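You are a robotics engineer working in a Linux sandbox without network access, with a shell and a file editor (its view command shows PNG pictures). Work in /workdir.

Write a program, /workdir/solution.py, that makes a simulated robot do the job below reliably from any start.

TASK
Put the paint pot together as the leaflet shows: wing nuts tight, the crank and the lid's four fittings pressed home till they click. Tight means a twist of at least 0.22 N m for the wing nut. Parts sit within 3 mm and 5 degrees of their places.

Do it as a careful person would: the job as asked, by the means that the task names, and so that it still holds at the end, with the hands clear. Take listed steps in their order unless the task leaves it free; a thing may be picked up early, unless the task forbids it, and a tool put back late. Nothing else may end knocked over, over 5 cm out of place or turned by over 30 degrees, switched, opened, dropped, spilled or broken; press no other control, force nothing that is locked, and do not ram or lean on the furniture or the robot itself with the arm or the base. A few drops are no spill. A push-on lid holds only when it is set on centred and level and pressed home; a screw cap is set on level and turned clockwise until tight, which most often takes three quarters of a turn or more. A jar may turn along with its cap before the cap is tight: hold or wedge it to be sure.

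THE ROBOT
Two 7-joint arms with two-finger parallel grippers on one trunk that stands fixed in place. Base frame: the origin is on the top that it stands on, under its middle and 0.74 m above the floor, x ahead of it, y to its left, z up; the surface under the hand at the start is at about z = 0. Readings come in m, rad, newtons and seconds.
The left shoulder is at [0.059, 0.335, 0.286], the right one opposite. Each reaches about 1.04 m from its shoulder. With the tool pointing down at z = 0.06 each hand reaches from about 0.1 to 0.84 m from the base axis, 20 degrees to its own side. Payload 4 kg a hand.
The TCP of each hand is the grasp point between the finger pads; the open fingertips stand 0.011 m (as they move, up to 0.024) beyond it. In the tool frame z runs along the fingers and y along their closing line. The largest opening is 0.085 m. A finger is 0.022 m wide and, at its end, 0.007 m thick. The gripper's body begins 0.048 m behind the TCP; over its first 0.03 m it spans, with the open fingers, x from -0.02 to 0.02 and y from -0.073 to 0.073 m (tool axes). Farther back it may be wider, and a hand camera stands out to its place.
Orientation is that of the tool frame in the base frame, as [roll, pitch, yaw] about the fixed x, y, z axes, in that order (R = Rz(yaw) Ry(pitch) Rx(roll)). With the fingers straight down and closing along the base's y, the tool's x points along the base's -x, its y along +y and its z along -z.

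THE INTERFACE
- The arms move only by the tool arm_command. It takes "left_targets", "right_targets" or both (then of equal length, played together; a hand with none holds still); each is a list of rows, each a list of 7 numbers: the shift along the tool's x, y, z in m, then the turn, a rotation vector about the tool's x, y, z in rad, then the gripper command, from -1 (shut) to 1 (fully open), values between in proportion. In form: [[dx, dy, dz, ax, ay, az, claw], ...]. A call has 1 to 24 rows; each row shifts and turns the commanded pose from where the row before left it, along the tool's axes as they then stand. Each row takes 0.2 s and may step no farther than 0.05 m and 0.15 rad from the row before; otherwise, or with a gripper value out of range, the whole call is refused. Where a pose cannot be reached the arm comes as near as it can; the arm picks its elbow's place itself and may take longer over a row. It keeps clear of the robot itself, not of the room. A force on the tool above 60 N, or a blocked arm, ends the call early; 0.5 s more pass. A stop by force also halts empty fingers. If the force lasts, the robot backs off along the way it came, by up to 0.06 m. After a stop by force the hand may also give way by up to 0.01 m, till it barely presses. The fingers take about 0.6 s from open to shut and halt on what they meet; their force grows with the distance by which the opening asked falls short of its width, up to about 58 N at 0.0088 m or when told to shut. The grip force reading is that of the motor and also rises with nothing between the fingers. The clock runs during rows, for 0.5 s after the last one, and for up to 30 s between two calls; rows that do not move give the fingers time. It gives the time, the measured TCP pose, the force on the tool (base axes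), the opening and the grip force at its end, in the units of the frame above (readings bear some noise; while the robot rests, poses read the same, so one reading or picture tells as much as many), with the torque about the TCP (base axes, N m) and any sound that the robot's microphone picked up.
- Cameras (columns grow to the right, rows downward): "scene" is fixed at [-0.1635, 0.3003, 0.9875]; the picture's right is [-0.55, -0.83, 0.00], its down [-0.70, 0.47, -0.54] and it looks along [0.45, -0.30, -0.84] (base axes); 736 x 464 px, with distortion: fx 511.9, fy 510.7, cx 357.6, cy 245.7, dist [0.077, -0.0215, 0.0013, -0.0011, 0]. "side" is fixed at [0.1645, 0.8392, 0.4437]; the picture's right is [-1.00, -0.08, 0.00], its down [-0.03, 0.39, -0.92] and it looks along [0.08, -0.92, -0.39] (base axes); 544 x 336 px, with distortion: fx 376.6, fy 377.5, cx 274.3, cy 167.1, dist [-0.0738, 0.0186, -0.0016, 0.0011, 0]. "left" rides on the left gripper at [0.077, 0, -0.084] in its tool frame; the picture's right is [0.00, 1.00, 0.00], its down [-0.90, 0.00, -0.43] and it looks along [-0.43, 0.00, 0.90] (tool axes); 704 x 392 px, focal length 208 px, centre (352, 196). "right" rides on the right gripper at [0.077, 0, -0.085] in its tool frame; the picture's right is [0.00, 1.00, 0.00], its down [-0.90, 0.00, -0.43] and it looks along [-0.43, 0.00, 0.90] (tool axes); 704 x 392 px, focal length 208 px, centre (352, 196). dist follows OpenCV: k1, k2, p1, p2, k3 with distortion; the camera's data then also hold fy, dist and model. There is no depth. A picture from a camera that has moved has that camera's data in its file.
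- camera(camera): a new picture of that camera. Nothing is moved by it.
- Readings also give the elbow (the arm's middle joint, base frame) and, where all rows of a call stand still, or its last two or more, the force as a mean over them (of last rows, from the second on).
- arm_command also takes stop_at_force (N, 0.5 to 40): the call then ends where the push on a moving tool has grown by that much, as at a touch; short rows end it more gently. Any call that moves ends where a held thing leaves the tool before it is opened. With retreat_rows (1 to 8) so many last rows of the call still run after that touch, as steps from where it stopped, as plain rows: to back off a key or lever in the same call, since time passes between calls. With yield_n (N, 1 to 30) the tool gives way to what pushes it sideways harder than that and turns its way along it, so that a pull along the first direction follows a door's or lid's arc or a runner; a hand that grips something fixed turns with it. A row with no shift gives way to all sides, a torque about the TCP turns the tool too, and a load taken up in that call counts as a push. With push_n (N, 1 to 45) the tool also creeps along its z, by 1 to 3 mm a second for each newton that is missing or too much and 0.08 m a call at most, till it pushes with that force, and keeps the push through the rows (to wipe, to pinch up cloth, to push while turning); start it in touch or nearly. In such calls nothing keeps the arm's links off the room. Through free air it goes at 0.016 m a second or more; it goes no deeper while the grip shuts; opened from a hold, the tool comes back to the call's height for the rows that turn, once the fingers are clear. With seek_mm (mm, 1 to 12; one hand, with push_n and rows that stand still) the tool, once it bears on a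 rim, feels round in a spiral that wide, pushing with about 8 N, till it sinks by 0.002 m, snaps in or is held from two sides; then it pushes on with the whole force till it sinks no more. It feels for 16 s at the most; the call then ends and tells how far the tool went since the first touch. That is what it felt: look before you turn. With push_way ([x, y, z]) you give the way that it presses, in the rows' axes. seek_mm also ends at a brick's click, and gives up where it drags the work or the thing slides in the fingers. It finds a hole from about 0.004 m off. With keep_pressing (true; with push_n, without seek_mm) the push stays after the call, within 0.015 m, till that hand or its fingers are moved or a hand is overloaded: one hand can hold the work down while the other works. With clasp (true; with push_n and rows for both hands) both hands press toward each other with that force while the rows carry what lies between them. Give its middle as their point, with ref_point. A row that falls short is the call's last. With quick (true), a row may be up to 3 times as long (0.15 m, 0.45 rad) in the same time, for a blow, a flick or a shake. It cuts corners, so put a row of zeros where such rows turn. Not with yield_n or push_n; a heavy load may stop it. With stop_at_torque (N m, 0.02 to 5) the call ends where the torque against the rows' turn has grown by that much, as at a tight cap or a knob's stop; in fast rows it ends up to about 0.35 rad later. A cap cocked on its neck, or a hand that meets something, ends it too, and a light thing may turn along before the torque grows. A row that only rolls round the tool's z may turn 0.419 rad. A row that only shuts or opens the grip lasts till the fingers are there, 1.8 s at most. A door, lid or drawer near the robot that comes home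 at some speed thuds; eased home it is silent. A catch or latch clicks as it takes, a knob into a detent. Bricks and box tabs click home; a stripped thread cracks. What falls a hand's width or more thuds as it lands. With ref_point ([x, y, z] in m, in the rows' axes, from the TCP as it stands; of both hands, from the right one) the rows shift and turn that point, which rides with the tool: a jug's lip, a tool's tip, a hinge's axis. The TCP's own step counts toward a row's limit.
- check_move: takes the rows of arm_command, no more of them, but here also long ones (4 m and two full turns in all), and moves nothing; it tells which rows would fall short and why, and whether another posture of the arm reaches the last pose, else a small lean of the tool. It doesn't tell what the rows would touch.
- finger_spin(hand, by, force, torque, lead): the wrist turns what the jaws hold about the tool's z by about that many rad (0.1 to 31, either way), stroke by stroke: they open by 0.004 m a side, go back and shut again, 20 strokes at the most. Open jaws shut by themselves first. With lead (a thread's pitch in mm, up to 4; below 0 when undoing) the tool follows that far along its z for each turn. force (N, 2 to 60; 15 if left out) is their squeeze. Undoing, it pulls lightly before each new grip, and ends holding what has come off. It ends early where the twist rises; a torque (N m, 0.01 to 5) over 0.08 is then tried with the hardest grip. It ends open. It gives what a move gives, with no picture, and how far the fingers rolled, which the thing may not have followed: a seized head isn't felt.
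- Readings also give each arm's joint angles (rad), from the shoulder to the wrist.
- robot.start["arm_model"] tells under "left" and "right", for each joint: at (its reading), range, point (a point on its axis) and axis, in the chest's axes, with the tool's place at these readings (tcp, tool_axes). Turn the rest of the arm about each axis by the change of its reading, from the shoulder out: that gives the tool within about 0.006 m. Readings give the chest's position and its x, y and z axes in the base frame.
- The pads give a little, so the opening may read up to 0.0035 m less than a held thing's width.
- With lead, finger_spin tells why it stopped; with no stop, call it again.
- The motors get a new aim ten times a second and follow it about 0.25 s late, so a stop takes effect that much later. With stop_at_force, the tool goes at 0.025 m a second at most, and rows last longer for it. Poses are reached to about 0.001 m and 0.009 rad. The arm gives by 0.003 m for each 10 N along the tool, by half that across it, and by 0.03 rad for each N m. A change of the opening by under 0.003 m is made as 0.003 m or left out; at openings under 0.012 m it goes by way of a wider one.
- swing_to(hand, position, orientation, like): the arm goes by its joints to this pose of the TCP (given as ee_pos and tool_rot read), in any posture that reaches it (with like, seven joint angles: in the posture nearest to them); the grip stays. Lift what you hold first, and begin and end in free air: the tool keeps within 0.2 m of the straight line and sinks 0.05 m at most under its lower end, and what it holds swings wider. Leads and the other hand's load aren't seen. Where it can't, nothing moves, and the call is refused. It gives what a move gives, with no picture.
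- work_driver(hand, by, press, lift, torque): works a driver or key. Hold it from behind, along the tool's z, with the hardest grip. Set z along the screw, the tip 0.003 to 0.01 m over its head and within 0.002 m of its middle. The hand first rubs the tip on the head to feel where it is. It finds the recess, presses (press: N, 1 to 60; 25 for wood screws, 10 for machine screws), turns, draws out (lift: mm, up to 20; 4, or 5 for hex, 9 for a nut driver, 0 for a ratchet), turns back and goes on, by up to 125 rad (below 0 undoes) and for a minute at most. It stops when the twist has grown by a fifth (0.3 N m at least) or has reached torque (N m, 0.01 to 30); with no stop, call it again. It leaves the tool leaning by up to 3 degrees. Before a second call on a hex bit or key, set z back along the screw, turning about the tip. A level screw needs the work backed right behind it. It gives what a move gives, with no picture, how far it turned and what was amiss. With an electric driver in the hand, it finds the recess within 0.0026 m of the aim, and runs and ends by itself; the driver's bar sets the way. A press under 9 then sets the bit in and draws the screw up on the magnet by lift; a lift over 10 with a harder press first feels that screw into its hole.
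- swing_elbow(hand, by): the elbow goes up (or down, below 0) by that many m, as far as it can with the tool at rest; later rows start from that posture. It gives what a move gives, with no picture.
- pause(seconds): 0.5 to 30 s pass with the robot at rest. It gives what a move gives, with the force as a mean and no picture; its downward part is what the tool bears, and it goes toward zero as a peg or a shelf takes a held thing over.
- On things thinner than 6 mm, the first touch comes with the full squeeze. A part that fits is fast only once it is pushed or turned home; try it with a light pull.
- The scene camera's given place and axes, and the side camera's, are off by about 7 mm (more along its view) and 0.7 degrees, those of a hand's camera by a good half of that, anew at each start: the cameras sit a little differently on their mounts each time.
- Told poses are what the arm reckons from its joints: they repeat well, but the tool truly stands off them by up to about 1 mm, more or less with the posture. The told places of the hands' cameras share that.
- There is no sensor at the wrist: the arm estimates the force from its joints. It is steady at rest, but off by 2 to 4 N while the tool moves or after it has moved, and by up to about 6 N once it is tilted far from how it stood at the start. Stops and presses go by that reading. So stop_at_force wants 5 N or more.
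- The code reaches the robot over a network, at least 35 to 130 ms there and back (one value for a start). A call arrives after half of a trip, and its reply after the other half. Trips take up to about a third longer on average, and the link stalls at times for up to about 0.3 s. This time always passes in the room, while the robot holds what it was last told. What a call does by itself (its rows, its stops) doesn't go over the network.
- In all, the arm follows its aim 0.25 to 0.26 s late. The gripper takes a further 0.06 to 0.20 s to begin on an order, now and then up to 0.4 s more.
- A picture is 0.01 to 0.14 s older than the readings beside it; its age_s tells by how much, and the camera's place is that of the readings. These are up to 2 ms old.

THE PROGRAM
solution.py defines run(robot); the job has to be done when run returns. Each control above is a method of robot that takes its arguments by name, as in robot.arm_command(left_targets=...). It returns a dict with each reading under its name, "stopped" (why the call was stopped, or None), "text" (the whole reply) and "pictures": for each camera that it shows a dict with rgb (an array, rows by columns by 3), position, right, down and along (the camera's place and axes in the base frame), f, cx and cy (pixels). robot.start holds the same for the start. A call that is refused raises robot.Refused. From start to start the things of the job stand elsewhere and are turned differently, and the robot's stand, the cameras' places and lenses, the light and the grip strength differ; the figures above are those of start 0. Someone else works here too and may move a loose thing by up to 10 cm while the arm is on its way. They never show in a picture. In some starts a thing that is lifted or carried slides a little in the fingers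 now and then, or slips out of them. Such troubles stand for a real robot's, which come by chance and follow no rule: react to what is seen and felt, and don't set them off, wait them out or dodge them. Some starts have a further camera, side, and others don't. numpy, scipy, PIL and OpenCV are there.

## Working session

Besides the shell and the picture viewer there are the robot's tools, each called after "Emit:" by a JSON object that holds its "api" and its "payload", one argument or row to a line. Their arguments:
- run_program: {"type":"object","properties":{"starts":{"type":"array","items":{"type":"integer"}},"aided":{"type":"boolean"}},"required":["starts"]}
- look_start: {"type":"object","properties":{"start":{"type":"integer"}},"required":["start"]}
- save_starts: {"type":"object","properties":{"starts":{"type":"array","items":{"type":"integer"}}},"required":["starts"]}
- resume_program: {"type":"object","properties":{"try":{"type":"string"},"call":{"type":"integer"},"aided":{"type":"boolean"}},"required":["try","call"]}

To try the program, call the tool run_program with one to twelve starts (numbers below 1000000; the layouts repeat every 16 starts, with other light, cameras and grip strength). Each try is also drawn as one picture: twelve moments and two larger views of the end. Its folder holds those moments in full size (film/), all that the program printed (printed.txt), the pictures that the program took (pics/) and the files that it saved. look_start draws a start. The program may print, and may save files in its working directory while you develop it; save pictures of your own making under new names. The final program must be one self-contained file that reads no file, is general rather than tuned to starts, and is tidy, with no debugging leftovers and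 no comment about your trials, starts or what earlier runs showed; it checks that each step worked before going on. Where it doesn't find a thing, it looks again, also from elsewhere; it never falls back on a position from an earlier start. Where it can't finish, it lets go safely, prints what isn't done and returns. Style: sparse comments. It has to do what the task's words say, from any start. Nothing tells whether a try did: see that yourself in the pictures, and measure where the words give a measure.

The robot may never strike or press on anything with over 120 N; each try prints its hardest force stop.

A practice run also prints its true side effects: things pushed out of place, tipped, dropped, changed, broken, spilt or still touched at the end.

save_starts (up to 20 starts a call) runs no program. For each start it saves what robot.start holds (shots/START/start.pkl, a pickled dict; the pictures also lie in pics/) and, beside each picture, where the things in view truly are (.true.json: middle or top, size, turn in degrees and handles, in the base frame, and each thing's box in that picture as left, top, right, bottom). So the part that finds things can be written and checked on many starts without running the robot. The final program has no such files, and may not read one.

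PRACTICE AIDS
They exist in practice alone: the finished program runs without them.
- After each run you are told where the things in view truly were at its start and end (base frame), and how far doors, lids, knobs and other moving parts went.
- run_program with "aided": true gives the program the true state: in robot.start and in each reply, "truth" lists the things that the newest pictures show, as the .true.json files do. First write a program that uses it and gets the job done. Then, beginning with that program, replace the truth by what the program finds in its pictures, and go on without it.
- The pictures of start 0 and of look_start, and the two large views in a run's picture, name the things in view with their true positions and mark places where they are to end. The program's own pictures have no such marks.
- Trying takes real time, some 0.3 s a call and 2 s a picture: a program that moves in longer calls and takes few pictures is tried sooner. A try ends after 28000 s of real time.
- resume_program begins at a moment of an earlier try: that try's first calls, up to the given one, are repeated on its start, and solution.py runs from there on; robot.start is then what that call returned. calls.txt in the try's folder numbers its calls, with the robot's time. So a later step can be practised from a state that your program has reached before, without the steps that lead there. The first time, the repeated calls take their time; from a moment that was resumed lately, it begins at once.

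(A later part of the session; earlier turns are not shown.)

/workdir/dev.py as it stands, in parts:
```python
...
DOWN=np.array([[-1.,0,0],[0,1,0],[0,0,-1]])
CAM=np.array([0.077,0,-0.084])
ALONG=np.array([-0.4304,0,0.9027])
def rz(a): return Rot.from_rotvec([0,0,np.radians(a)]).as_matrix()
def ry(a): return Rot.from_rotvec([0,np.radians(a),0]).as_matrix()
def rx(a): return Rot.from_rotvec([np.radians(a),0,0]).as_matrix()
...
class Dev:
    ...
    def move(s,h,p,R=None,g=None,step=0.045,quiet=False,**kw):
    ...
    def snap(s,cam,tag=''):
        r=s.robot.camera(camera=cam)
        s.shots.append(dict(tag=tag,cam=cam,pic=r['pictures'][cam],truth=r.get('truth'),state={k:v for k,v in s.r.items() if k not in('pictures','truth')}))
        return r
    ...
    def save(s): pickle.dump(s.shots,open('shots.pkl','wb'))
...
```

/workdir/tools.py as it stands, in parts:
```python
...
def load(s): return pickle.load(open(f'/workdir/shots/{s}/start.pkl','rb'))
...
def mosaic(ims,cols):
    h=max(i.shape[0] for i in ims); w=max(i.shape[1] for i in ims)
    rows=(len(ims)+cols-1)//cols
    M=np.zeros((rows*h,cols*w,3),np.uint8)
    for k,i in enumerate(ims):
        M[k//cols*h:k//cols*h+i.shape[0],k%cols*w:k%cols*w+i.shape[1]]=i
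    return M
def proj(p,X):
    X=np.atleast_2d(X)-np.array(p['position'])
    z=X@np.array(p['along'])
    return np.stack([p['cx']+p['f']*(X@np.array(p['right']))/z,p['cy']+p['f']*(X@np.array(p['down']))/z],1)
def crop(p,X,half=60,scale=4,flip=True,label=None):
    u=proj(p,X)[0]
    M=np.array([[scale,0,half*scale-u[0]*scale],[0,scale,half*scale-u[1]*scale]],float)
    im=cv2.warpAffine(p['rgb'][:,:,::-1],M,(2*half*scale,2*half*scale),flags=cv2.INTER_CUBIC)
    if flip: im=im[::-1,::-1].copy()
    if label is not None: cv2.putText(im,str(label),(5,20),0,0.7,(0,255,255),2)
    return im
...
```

```bash
cd /workdir; cat $(ls -d runs/* | tail -1)/printed.txt | grep -v "^left_\|^right_\|^chest"
```

```text
swing right want [-0.0689 -0.0196  0.      1.9045  0.      1.2567  1.6397] got [-0.026 -0.019  0.049  1.906 -0.002  1.258  1.646] dt 3.1 dq 0.81 err [-0.3 -0.2 -0.5] None
t: 3.1
swing left want [ 0.2692  0.0046  0.      1.8806 -0.      1.2564  1.3016] got [-0.038  0.014 -0.309  1.873  0.009  1.257  1.295] dt 5.2 dq 1.55 err [-0.1 -0.2  0.1] None
swing left want [-1.0313  0.4689 -1.8225  1.8806  0.4597  1.4053  0.6692] got [-0.967  0.475 -1.726  1.852  0.475  1.393  0.702] dt 4.4 dq 1.51 err [-0.1  0.3  0.2] None
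   swivel -39 [-0.967  0.475 -1.726  1.852  0.475  1.393  0.702]
left at [0.3498 0.2494 0.1497] err [-0.2 -0.6 -0.3] [0.11 0.06 0.  ] None 14.0 F [0.0, 0.9, 0.1] gap 0.0853
   swivel -39 [-0.665  0.606 -1.333  2.166  0.735  0.967  0.476]
left at [0.3503 0.2502 0.3001] err [0.3 0.2 0.1] [-0.12 -0.3   0.06] None 15.3 F [0.6, 1.7, -2.1] gap 0.0853
   swivel -39 [-0.972  0.468 -1.723  1.852  0.471  1.386  0.712]
left at [0.3505 0.0001 0.3004] err [0.5 0.1 0.4] [0.17 0.24 0.  ] None 17.2 F [0.1, 2.1, 0.1] gap 0.0853
   swivel -39 [ 0.15   0.585 -1.194  1.456  0.539  1.47   0.23 ]
left at [0.3504 0.2493 0.2989] err [ 0.4 -0.7 -1.1] [-0.06  0.    0.  ] None 19.8 F [0.5, 1.6, -0.6] gap 0.0853
   swivel -37 [-0.969  0.449 -1.7    1.854  0.454  1.375  0.731]
left at [0.3497 0.2509 0.3004] err [-0.3  0.9  0.4] [-0.03 -0.34  0.11] None 23.5 F [-0.1, 0.6, -0.6] gap 0.0853
   swivel -6 [-0.946  0.084 -1.269  1.859  0.086  1.255 -0.351]
left at [0.3493 0.2494 0.3001] err [-0.7 -0.6  0.1] [-0.17 -0.03  0.1 ] None 26.4 F [-0.3, 0.8, -0.4] gap 0.0853
   swivel -35 [-0.993  0.426 -1.695  1.854  0.429  1.363  0.763]
swing left want [ 0.2692  0.0046  0.      1.8806 -0.      1.2564 -2.5381] got [-0.007  0.014 -0.274  1.871  0.005  1.258 -2.538] dt 10.2 dq 3.30 err [0.1 0.5 0.1] None
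   swivel -1 [-0.007  0.014 -0.274  1.871  0.005  1.258 -2.538]
swing left want [ 0.2692  0.0046  0.      1.8806 -0.      1.2564  2.5234] got [-0.023  0.012 -0.291  1.874  0.005  1.255  2.525] dt 15.3 dq 5.06 err [-0.1  0.1 -0.1] None
   swivel -1 [-0.023  0.012 -0.291  1.874  0.005  1.255  2.525]
swing left want [-0.1332  0.1884 -0.      2.2052 -0.9056  1.099   2.2832] got [-0.18   0.188 -0.049  2.206 -0.897  1.091  2.279] dt 3.3 dq 0.91 err [ 0.   0.3 -0.2] None
   swivel -2 [-0.18   0.188 -0.049  2.206 -0.897  1.091  2.279]
swing left want [0.9421 0.5751 0.     1.5678 0.4311 1.669  0.5199] got [ 0.93   0.578 -0.014  1.564  0.436  1.674  0.518] dt 5.9 dq 1.76 err [ 0.1 -0.3 -0.4] None
   swivel -2 [ 0.93   0.578 -0.014  1.564  0.436  1.674  0.518]
real 61.19127893447876
1.0
swing left want [-0.1732  0.7644  0.      2.2048  1.7415 -1.6004  2.9717] got [-0.175  0.763  0.002  2.206  1.744 -1.6    2.969] dt 10.1 dq 3.27 err [ 0.1  0.1 -0.3] None
grip left -0.1 0.0388 0.0 72.4 [0.5, 1.7, -2.1]
grip right -0.7 0.0124 0.0 73.9 [1.8, -0.7, 1.4]
swing right want [ 0.5948  0.2314 -0.      1.2948  0.      1.6154  2.5468] got [ 0.539  0.236 -0.075  1.29   0.021  1.62   2.532] dt 3.4 dq 0.90 err [-0.3  0.5  0. ] None
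right at [0.4011 0.0792 0.4014] err [ 1.1 -0.8  1.4] [-0.02  0.11 -0.02] None 79.4 F [0.7, -1.9, -0.4] gap 0.0124
every row is in reach
right at [0.3998 0.0804 0.3102] err [-0.2  0.4  0.2] [-0.02  0.11 -0.02] None 82.1 F [2.5, -0.8, 1.6] gap 0.0124
right at [0.3999 0.0802 0.2852] err [-0.1  0.2  0.2] [ 0.38 -0.17 -0.03] None 84.7 F [1.6, -1.5, 1.9] gap 0.0124
right at [0.3993 0.08   0.3996] err [-0.7  0.  -0.4] [-0.09  0.11 -0.02] None 86.0 F [2.0, -1.1, 0.3] gap 0.0124
real 97.34966897964478
```

```bash
cd /workdir; python3 -c "
from tools import *
S=pickle.load(open('runs/005_start0/shots.pkl','rb'))
ims=[S[i]['pic']['rgb'][:,:,::-1] for i in (2,4,5,6)]
cv2.imwrite('tmp/a.png',mosaic(ims,2))
"; ls -la --time-style=full-iso runs/005_start0 runs/004_start0 | cut -c30-
```

```text
4096 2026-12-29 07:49:51.827783646 +0000 .
4096 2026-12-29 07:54:24.043771421 +0000 ..
2406 1970-01-01 00:00:00.000000000 +0000 calls.txt
4096 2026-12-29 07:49:51.807783647 +0000 film
0288 1970-01-01 00:00:00.000000000 +0000 film.png
4096 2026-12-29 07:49:40.188494086 +0000 pics
2758 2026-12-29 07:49:31.386621169 +0000 printed.txt
2407 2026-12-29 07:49:41.559784107 +0000 shots.pkl
1965 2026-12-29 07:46:57.841792154 +0000 solution.py



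096 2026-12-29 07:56:10.967766619 +0000 .
096 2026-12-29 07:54:24.043771421 +0000 ..
564 1970-01-01 00:00:00.000000000 +0000 calls.txt
096 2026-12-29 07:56:10.951766620 +0000 film
244 1970-01-01 00:00:00.000000000 +0000 film.png
096 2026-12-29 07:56:00.829087163 +0000 pics
418 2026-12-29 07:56:02.294371501 +0000 printed.txt
788 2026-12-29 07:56:02.299767008 +0000 shots.pkl
748 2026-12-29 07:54:24.052900085 +0000 solution.py
```

View /workdir/tmp/a.png

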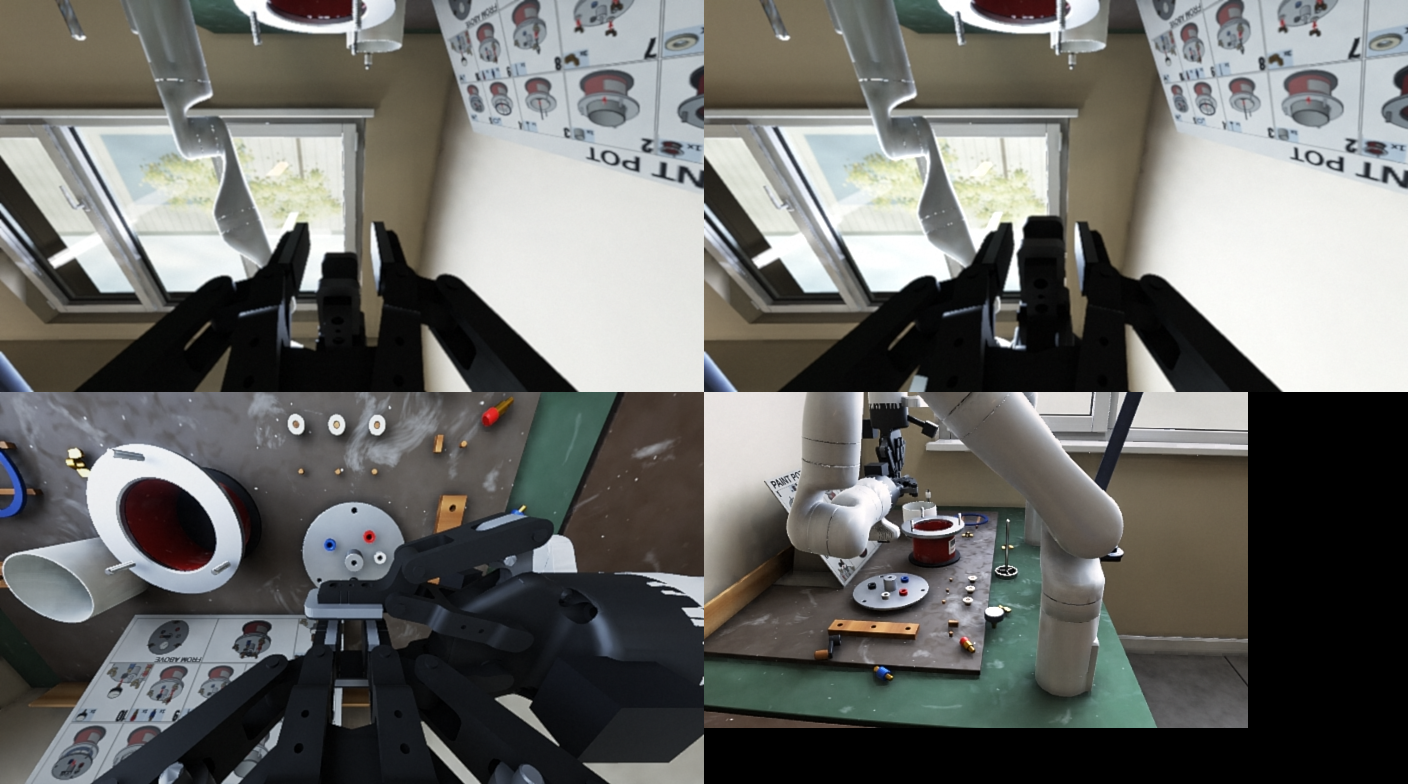

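```bash
cd /workdir
python3 -c "
from tools import *
ims=[load(s)['pictures']['right']['rgb'][:230,60:660,::-1] for s in range(1,16)]
cv2.imwrite('tmp/a.png',mosaic(ims,3))
"
```

```text
(no output)
```

View /workdir/tmp/a.png

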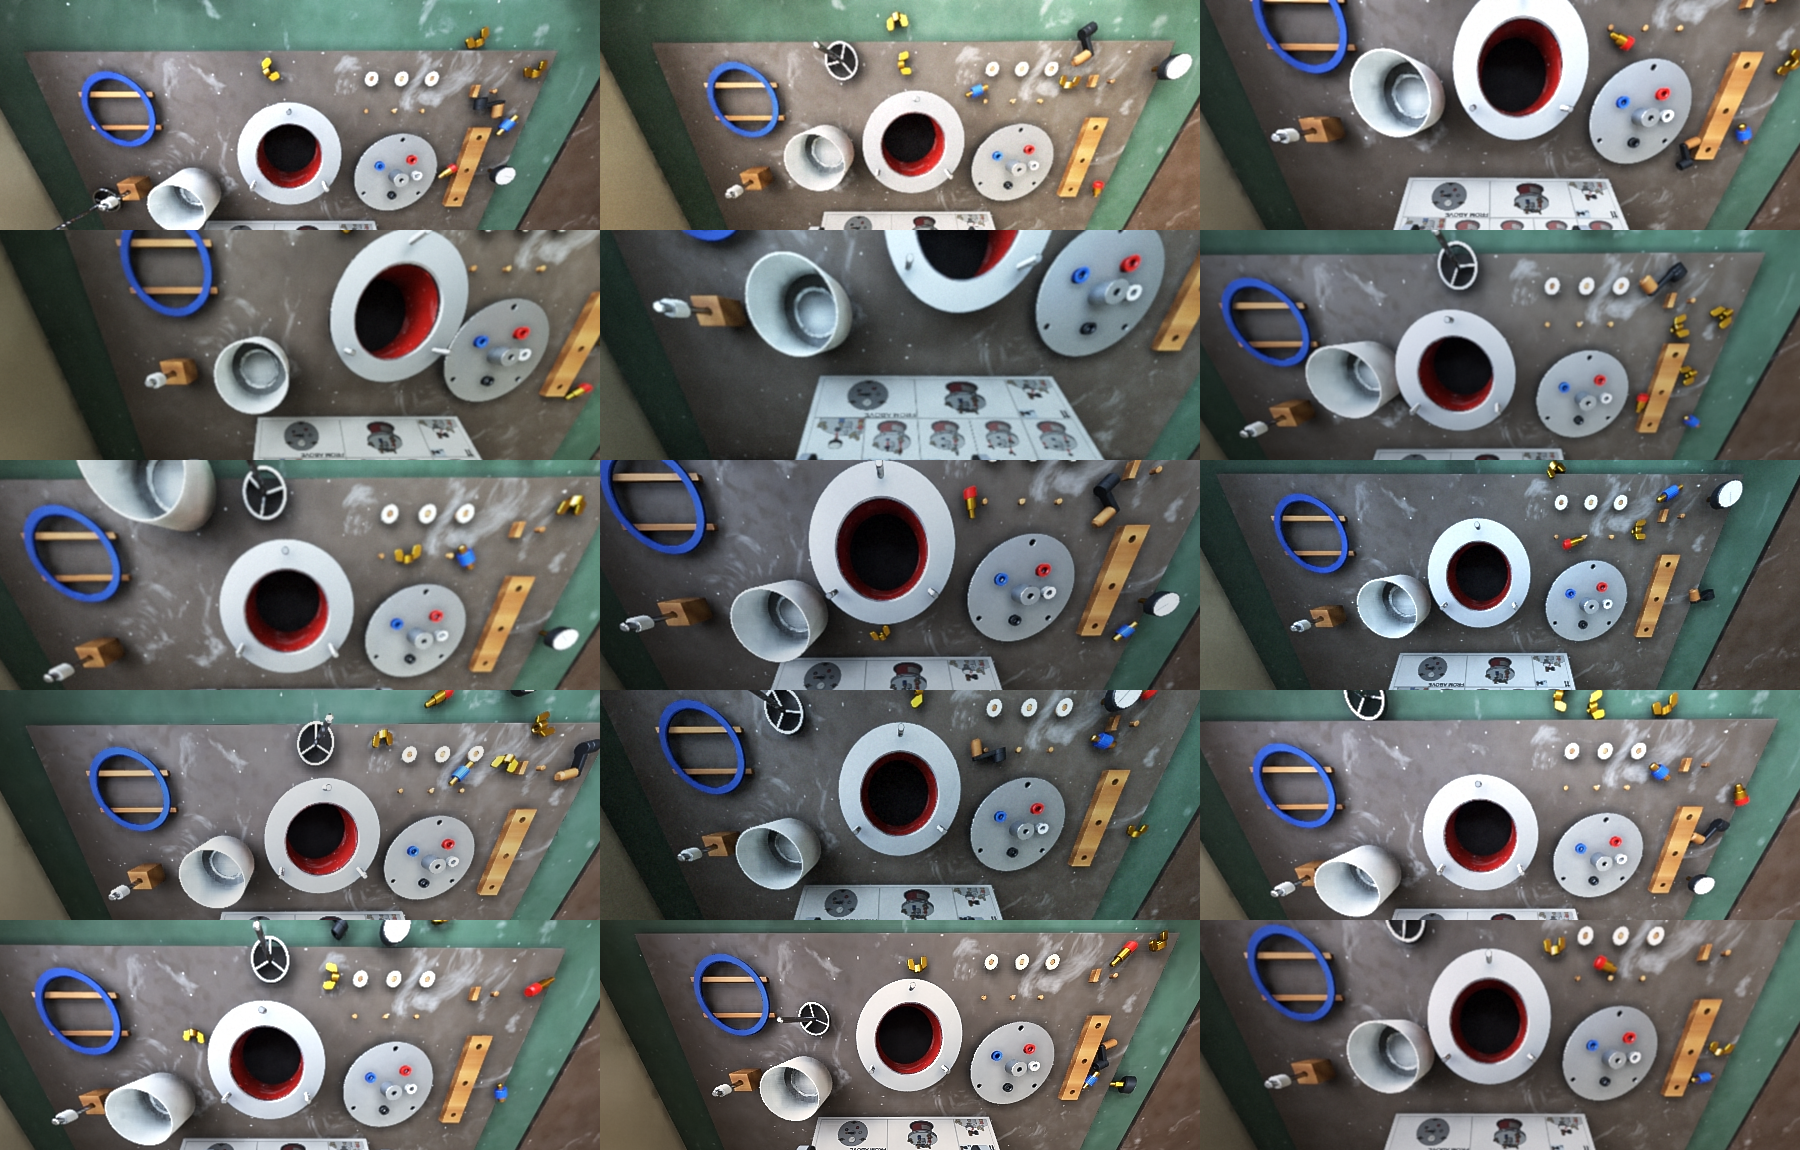

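```bash
cd /workdir; cat > solution.py <<'E'
import sys,time; sys.path.insert(0,'/workdir')
from dev import *
def run(robot):
    d=Dev(robot); t0=time.time()
    def shot(h,tag):
        d.r=robot.pause(seconds=0.5); d.snap(h,tag)
    def at(h,c,R,dist,tag):
        d.move(h,np.array(c)-R@ALONG*dist-R@CAM,R,quiet=True); shot(h,tag)
    d.move('right',(0.33,-0.38,0.34),rz(-30)@DOWN)
    lid=(0.43,0.085,0.03)
    for y,t,dist in ((10,0,0.2),(90,0,0.2),(180,0,0.2),(180,25,0.2),(90,25,0.15),(90,-25,0.16),(20,-30,0.16)):
        at('left',lid,rz(y)@ry(t)@DOWN,dist,'lid')
    # pot, stirrer from the side
    d.move('left',(0.35,0.1,0.24),rz(20)@DOWN)
    print('real',time.time()-t0,d.r['t'])
    d.move('left',(0.38,0.25,0.30),rz(20)@DOWN)
    pot=(0.37,-0.145,0.12)
    for y,t,dist in ((0,0,0.2),(-90,0,0.2),(-180,0,0.2),(-180,25,0.2),(-90,25,0.17),(-90,-25,0.19),(-10,-30,0.2)):
        at('right',pot,rz(y)@ry(t)@DOWN,dist,'pot')
    for y,t,dist in ((-10,0,0.15),(-90,0,0.15),(-90,-25,0.17),(-150,-10,0.15)):
        at('right',(0.161,-0.068,0.15),rz(y)@ry(t)@DOWN,dist,'stirrer')
    d.move('right',(0.33,-0.3,0.24),rz(-90)@DOWN)
    for y,t,dist in ((-90,25,0.16),(-20,25,0.16),(-20,0,0.16)):
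        at('right',(0.455,-0.345,0.11),rz(y)@ry(t)@DOWN,dist,'liner')
    for y,t,dist in ((-20,-30,0.14),(-80,-30,0.14)):
        at('right',(0.455,-0.485,0.12),rz(y)@ry(t)@DOWN,dist,'tube')
    print('real',time.time()-t0,d.r['t'])
    # the left gripper as the right camera sees it
    d.move('right',(0.40,-0.15,0.30),rz(-10)@DOWN)
    d.move('right',(0.40,-0.10,0.36),rz(-10)@rx(35)@DOWN)
    for y,g in ((20,1),(90,1),(90,-0.5),(180,-0.5)):
        d.move('left',(0.42,0.12,0.30),rz(y)@DOWN,g=g); shot('right','hand')
    d.snap('left','hand')
    print('real',time.time()-t0,d.r['t'])
    d.save()
E
```

```text
(no output)
```

Emit:
{"api": "run_program", "payload": {
  "starts": [0]
}}

```text
start 0: the program ran to its end; ended at 99 s after 88 calls; force stops 0; side effects: none; picture: runs/006_start0/film.png
truly, at the start (base frame, m): pot liner middle [0.455, -0.345, 0.061], turned -90.0 degrees; paint stirrer middle [0.161, -0.068, 0.077], turned -130.0 degrees; lid gasket middle [0.3, -0.475, 0.025], turned -90.0 degrees; pot lid middle [0.43, 0.085, 0.04], turned -90.0 degrees; nylon washer middle [0.245, 0.005, 0.023], turned -90.0 degrees; nylon washer middle [0.245, 0.06, 0.023], turned -90.0 degrees; nylon washer middle [0.245, 0.115, 0.023], turned -90.0 degrees; wing nut middle [0.292, -0.316, 0.02], turned -177.0 degrees; wing nut middle [0.161, -0.249, 0.008], turned -161.0 degrees; wing nut middle [0.168, 0.13, 0.008], turned -146.0 degrees; pressure gauge middle [0.183, 0.186, 0.02], turned -109.0 degrees; relief valve middle [0.227, 0.278, 0.02], turned 128.0 degrees; air coupler middle [0.365, 0.355, 0.009], turned 57.0 degrees; pickup tube middle [0.455, -0.485, 0.072], turned -90.0 degrees; stirrer crank middle [0.485, 0.308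, 0.021], turned 110.0 degrees; paint pot middle [0.37, -0.145, 0.078], turned -90.0 degrees
truly, at the end (base frame, m): pot liner middle [0.453, -0.272, 0.061], turned -91.0 degrees; paint stirrer middle [0.161, -0.068, 0.077], turned -130.0 degrees; lid gasket middle [0.3, -0.475, 0.025], turned -90.0 degrees; pot lid middle [0.43, 0.085, 0.04], turned -90.0 degrees; nylon washer middle [0.245, 0.005, 0.023], turned -90.0 degrees; nylon washer middle [0.245, 0.06, 0.023], turned -90.0 degrees; nylon washer middle [0.245, 0.115, 0.023], turned -90.0 degrees; wing nut middle [0.29, -0.316, 0.02], turned -177.0 degrees; wing nut middle [0.161, -0.249, 0.008], turned -161.0 degrees; wing nut middle [0.168, 0.13, 0.008], turned -146.0 degrees; pressure gauge middle [0.183, 0.186, 0.02], turned -109.0 degrees; relief valve middle [0.225, 0.276, 0.02], turned -156.0 degrees; air coupler middle [0.365, 0.355, 0.009], turned 57.0 degrees; pickup tube middle [0.455, -0.485, 0.072], turned -90.0 degrees; stirrer crank middle [0.485, 0.308, 0.021], turned 110.0 degrees; paint pot middle [0.37, -0.145, 0.078], turned -90.0 degrees
right at [ 0.3301 -0.3799  0.3399] err [ 0.1  0.1 -0.1] [ 0.02 -0.01  0.17] None 2.7 F [0.9, 0.1, 0.6] gap 0.0853
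left at [0.3508 0.1006 0.2402] err [0.8 0.6 0.2] [-0.26 -0.4  -0.2 ] None 28.1 F [1.9, 0.3, -1.7] gap 0.0853
real 26.05814480781555 28.1
left at [0.3787 0.2502 0.3005] err [-1.3  0.2  0.5] [-0.16  0.18  0.32] None 29.5 F [0.7, 0.4, -2.5] gap 0.0853
right at [ 0.3696 -0.1176  0.1944] err [ -0.4 -13.9  -2.9] [ 9.82 -0.07  0.16] None 51.9 F [1.5, 0.2, 0.7] gap 0.0853
right at [ 0.3682 -0.1198  0.1943] err [53.5 15.5 -4.8] [ 12.11   9.95 -76.11] None 53.7 F [0.7, 0.3, 1.5] gap 0.0853
right at [ 0.1602 -0.0785  0.2021] err [ -0.8 -36.4 -12.5] [23.51  0.2  -0.04] None 63.2 F [0.9, -0.8, 0.7] gap 0.0853
right at [ 0.1613 -0.0769  0.2032] err [ 3.2 -7.2  0.4] [ 7.64 -4.52 57.49] None 65.0 F [1.1, -0.4, 0.8] gap 0.0853
right at [ 0.3303 -0.3002  0.2398] err [ 0.3 -0.2 -0.2] [ 0.23  0.09 -0.1 ] None 68.2 F [0.3, -0.5, 0.3] gap 0.0853
real 75.74068236351013 82.6
right at [ 0.4009 -0.1495  0.3013] err [0.9 0.5 1.3] [ 0.07  0.28 -0.12] None 85.3 F [0.1, -0.7, 0.7] gap 0.0853
right at [ 0.4002 -0.1009  0.3606] err [ 0.2 -0.9  0.6] [-0.05 -0.17 -0.12] None 86.8 F [-2.3, -1.6, -1.5] gap 0.0853
left at [0.4201 0.1195 0.2996] err [ 0.1 -0.5 -0.4] [ 0.19  0.07 -0.08] None 88.3 F [-0.4, 1.8, -1.7] gap 0.0853
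left at [0.4206 0.1203 0.3007] err [0.6 0.3 0.7] [0.23 0.09 0.39] None 91.8 F [1.4, 3.8, -1.4] gap 0.0853
left at [0.4199 0.1195 0.2997] err [-0.1 -0.5 -0.3] [-0.17  0.03 -0.24] None 94.2 F [1.5, 2.2, -1.7] gap 0.0208
left at [0.4196 0.12   0.3002] err [-0.4  0.   0.2] [-0.38 -0.    0.17] None 98.2 F [0.5, 2.2, -1.8] gap 0.0208
real 90.72383952140808 99.3
```

```bash
cd /workdir; python3 -c "
from tools import *
S=pickle.load(open('runs/006_start0/shots.pkl','rb'))
print([(i,s['tag']) for i,s in enumerate(S)])
ims=[S[i]['pic']['rgb'][::-1,::-1,::-1] for i in (23,24,25,26)]
a=mosaic(ims,2)
ims=[crop(S[i]['pic'],(0.161,-0.068,0.152),22,8,label=i) for i in (14,15,16,17)]
b=mosaic(ims,4)
c=mosaic([crop(S[i]['pic'],X,44,4,label=i) for i,X in ((15,(0.161,-0.068,0.01)),(18,(0.453,-0.272,0.02)),(21,(0.455,-0.485,0.10)),(12,(0.294,-0.145,0.13)))],4)
cv2.imwrite('tmp/a.png',np.vstack([a,b,c]))
"
```

```text
[(0, 'lid'), (1, 'lid'), (2, 'lid'), (3, 'lid'), (4, 'lid'), (5, 'lid'), (6, 'lid'), (7, 'pot'), (8, 'pot'), (9, 'pot'), (10, 'pot'), (11, 'pot'), (12, 'pot'), (13, 'pot'), (14, 'stirrer'), (15, 'stirrer'), (16, 'stirrer'), (17, 'stirrer'), (18, 'liner'), (19, 'liner'), (20, 'liner'), (21, 'tube'), (22, 'tube'), (23, 'hand'), (24, 'hand'), (25, 'hand'), (26, 'hand'), (27, 'hand')]
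```

View /workdir/tmp/a.png

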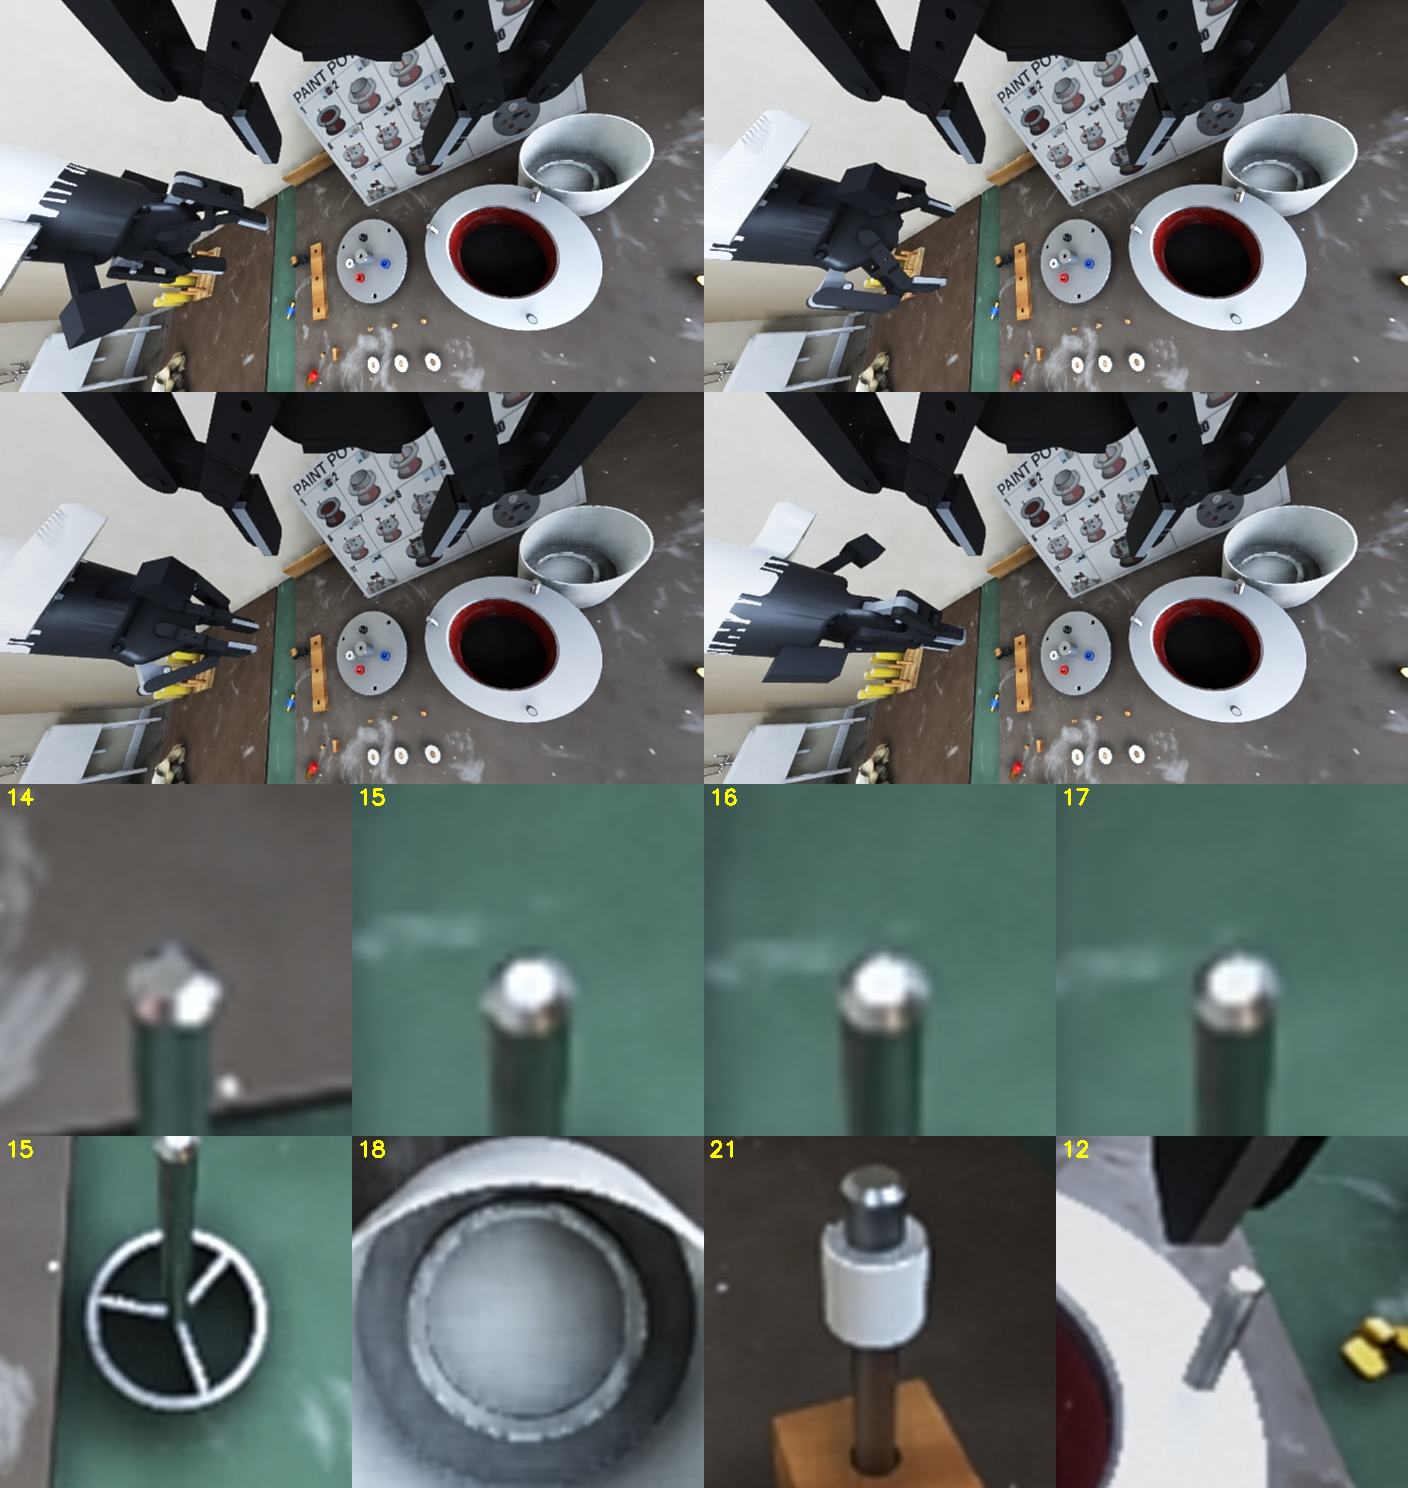

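```bash
mkdir -p /workdir/src; cd /workdir; cat > meas.py <<'E'
# offline dimension measuring
from tools import *
from scipy.spatial import ConvexHull
from scipy.spatial.transform import Rotation as Rot
np.set_printoptions(precision=4,suppress=True,linewidth=200)
def cyl(r,z0,z1,c=(0,0),r1=None,n=48):
    a=np.arange(n)*2*np.pi/n; u=np.stack([np.cos(a),np.sin(a)],1); r1=r if r1 is None else r1
    return np.vstack([np.c_[u*r+c,np.full(n,z0)],np.c_[u*r1+c,np.full(n,z1)]])
def disc(r,z,c=(0,0),n=48): return cyl(r,z-1e-5,z,c,n=n)
def box(lo,hi): return np.array([[x,y,z] for x in (lo[0],hi[0]) for y in (lo[1],hi[1]) for z in (lo[2],hi[2])],float)
def prism(poly,y0,y1): return np.array([[x,y,z] for y in (y0,y1) for x,z in poly],float)
def cam(p,d):
    R=np.array([p['right'],p['down'],p['along']]); c=np.array(p['position'])+R.T@d[:3]
    return Rot.from_rotvec(d[3:]).as_matrix().T@R,c
def pr(p,d,X):
    R,c=cam(p,d); Y=(X-c)@R.T
    return Y[:,:2]/Y[:,2:]*p['f']+[p['cx'],p['cy']]
def hits(V,c,X):
    E=ConvexHull(V,qhull_options='QJ').equations; a=E[:,:3]@c+E[:,3]+2e-4; b=(X-c)@E[:,:3].T
    t=-a/np.where(np.abs(b)<1e-12,1e-12,b)
    t0=np.where(b<0,t,0).max(1); t1=np.where(b>=0,t,1).min(1)
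    return t0<np.minimum(t1,0.995)
def measure(p,u,n,reach):
    s=np.arange(-reach-1,reach+1.01,0.25); P=(u[:,None]+n[:,None]*s[None,:,None]).astype(np.float32)
    I=cv2.remap(p['rgb'].astype(np.float32),P[...,0],P[...,1],cv2.INTER_CUBIC)
    g=np.linalg.norm(I[:,6:]-I[:,:-6],axis=2); s=s[3:-3]
    k=np.clip((g*np.exp(-0.5*(s/reach/1.5)**2)).argmax(1),1,len(s)-2); i=np.arange(len(u))
    a,b,c=g[i,k-1],g[i,k],g[i,k+1]; ok=(b>=a*0.97)&(b>=c*0.97)
    return s[k]+0.25*np.clip((a-c)/(2*(a-2*b+c)-1e-9),-1.5,1.5),np.clip(b/60,0,1)**2*ok
def fingers(p):
    m=np.zeros((392,704),np.uint8)
    for s in (1,-1):
        P=np.array([(0,325),(70,322),(92,268),(72,226),(100,222),(128,268),(215,290),(300,392),(0,392)]); P[:,0]=352+s*P[:,0]; cv2.fillPoly(m,[P],1)
    return m
def solve(pics,build,x,free,camd=None,freecam=False,reaches=(8,6,4,3,2,2,1.5,1.5),verbose=True):
    x=dict(x); camd=np.zeros(6) if camd is None else camd.copy()
    for reach in reaches:
        W=build(x); A=[]
        for p in pics:
            fm=fingers(p); R,c=cam(p,camd)
            for j,(V,occ) in enumerate(W):
                if occ==2: continue
                U=pr(p,camd,V); h=cv2.convexHull(U.astype(np.float32),returnPoints=False).ravel(); h2=np.roll(h,-1)
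                L=np.linalg.norm(U[h2]-U[h],axis=1); cs=np.r_[0,np.cumsum(L)]; s=np.arange(0.3,cs[-1],1.5 if cs[-1]<300 else 3); k=np.searchsorted(cs,s)-1
                t=(s-cs[k])/L[k]; X=V[h[k]]*(1-t[:,None])+V[h2[k]]*t[:,None]; u=pr(p,camd,X)
                e=(U[h2]-U[h])[k]/L[k,None]; n=np.c_[e[:,1],-e[:,0]]
                ok=(u>5).all(1)&(u<[699,387]).all(1)
                ok[ok]&=fm[u[ok,1].astype(int),u[ok,0].astype(int)]==0
                for m,(V2,o2) in enumerate(W):
                    if m!=j and o2: ok&=~hits(V2,c,X)
                if not ok.any(): continue
                off,w=measure(p,u[ok],n[ok],reach)
                A.append((p,j,h[k][ok],h2[k][ok],t[ok,None],n[ok],u[ok]+n[ok]*off[:,None],w))
        def res(x,cd):
            W=build(x); return np.concatenate([((pr(p,cd,W[j][0][a]*(1-t)+W[j][0][b]*t)-u)*n).sum(1) for p,j,a,b,t,n,u,w in A])
        w0=np.concatenate([a[-1] for a in A])
        for it in range(3):
            r=res(x,camd); J=[(res({**x,k:x[k]+1e-5},camd)-r)/1e-5 for k in free]
            if freecam: J+=[(res(x,camd+np.eye(6)[i]*1e-5)-r)/1e-5 for i in range(6)]
            J=np.array(J).T; w=w0/(1+(r/(reach/4))**2)
            H=J.T@(J*w[:,None])+np.diag([1/(0.1 if k[0]=='a' else 0.002)**2 for k in free]+[1e4]*6*freecam); dx=-np.linalg.solve(H,J.T@(w*r))
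            for k,v in zip(free,dx): x[k]+=v
            if freecam: camd+=dx[-6:]
    if verbose: print('rms %.2f'%np.sqrt((w*r*r).sum()/w.sum()),{k:round(x[k]*(57.3 if k[0]=='a' else 1000),2) for k in free},camd*1000)
    return x,camd
def draw(p,W,camd,X,half,scale):
    im=crop(p,X,half,scale,flip=False); u0=proj(p,X)[0]
    for V,o in W:
        U=(pr(p,camd,V)-u0+half)*scale
        cv2.polylines(im,[(cv2.convexHull(U.astype(np.float32))*16).astype(np.int32)],True,(255,0,255),1,cv2.LINE_AA,4)
    return im
def place(W,x,y,z,yaw,tilt=0,roll=0):
    R=Rot.from_euler('ZYZ',[yaw,tilt,roll]).as_matrix()
    return [(V@R.T+[x,y,z],o) for V,o in W]
E
cat > m1.py <<'E'
from meas import *
S=pickle.load(open('runs/006_start0/shots.pkl','rb'))
def pol(r,a): return (r*np.cos(a),r*np.sin(a))
def lid(x):
    W=[(cyl(x['R'],-x['t'],0,n=96),1),(disc(x['rb'],x['hb']),0),(cyl(x['rb'],0,x['hb']),2),(disc(x['rc'],x['hb']),0)]
    for k in range(3): W.append((disc(x['rh'],0,pol(x['Rh'],np.pi+k*2*np.pi/3)),0))
    for k in 'kwrb':
        c=(x[k+'x'],x[k+'y']); W+=[(cyl(x['rp'],0,x['hp'],c),1),(disc(x['ri'],x['hp'],c),0)]
    return place(W,x['x'],x['y'],x['z'],x['a'])
x=dict(x=.43,y=.085,z=.030,a=0,R=.088,t=.008,rb=.014,hb=.028,rc=.005,rh=.005,Rh=.076,rp=.010,hp=.008,ri=.0055,kx=.046,ky=0,wx=0,wy=.044,rx=-.034,ry=.026,bx=-.022,by=-.04)
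pics=[s['pic'] for s in S[:7]]
x,cl=solve(pics,lid,x,['x','y','z'],freecam=True,reaches=(8,6,4))
x,cl=solve(pics,lid,x,list(x),cl,freecam=True,reaches=(6,4,3,2,2,1.5,1.5))
ims=[draw(pics[i],lid(x),cl,(.43,.085,.03),150,2) for i in (0,4,6)]
def pot(x):
    W=[(disc(x['R'],0,n=96),0),(disc(x['ri'],0,n=96),0),(cyl(x['R'],-x['t'],0,n=96),2),(cyl(x['rf'],-.102,-.102+x['tf'],n=96),2)]
    for k in range(3): W.append((cyl(x['rs'],0,x['hs'],pol(x['Rh'],np.pi+k*2*np.pi/3)),1))
    return place(W,x['x'],x['y'],x['z'],x['a'])
y=dict(x=.37,y=-.145,z=.114,a=0,R=.088,ri=.056,t=.008,rf=.08,tf=.008,rs=.004,hs=.03,Rh=.076)
pics=[s['pic'] for s in S[7:14]]
y,cr=solve(pics,pot,y,['x','y','z'],freecam=True,reaches=(10,8,6,4))
y,cr=solve(pics,pot,y,['x','y','z','a','R','ri','rs','hs','Rh'],cr,freecam=True,reaches=(6,4,3,2,2,1.5,1.5))
ims+=[draw(pics[i],pot(y),cr,(.37,-.145,.114),150,2) for i in (0,4,6)]
cv2.imwrite('tmp/a.png',mosaic(ims,3))
pickle.dump((cl,cr),open('tmp/cam0.pkl','wb'))
E
python3 m1.py
```

```text
rms 1.04 {'x': np.float64(429.69), 'y': np.float64(84.9), 'z': np.float64(28.98)} [ -4.4774  -3.0979  -1.7799 -14.0561  54.8768  10.2886]
rms 0.26 {'x': np.float64(429.84), 'y': np.float64(85.18), 'z': np.float64(28.41), 'a': np.float64(0.47), 'R': np.float64(89.09), 't': np.float64(1.03), 'rb': np.float64(15.05), 'hb': np.float64(29.99), 'rc': np.float64(4.25), 'rh': np.float64(4.49), 'Rh': np.float64(77.21), 'rp': np.float64(9.33), 'hp': np.float64(9.26), 'ri': np.float64(4.57), 'kx': np.float64(46.89), 'ky': np.float64(0.01), 'wx': np.float64(-1.47), 'wy': np.float64(44.79), 'rx': np.float64(-36.8), 'ry': np.float64(25.22), 'bx': np.float64(-23.42), 'by': np.float64(-40.31)} [ 6.6618 -0.4179 -3.61   -1.9995  7.0202  2.5947]
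rms 0.64 {'x': np.float64(370.12), 'y': np.float64(-144.59), 'z': np.float64(111.31)} [-0.4455  3.8382 -4.3756  6.7228  3.8151 -3.6663]
rms 0.27 {'x': np.float64(370.17), 'y': np.float64(-144.39), 'z': np.float64(111.63), 'a': np.float64(-0.25), 'R': np.float64(88.51), 'ri': np.float64(55.55), 'rs': np.float64(3.59), 'hs': np.float64(32.48), 'Rh': np.float64(76.32)} [-0.4976  3.3511 -5.7175  4.7567  4.0324 -3.3127]
```

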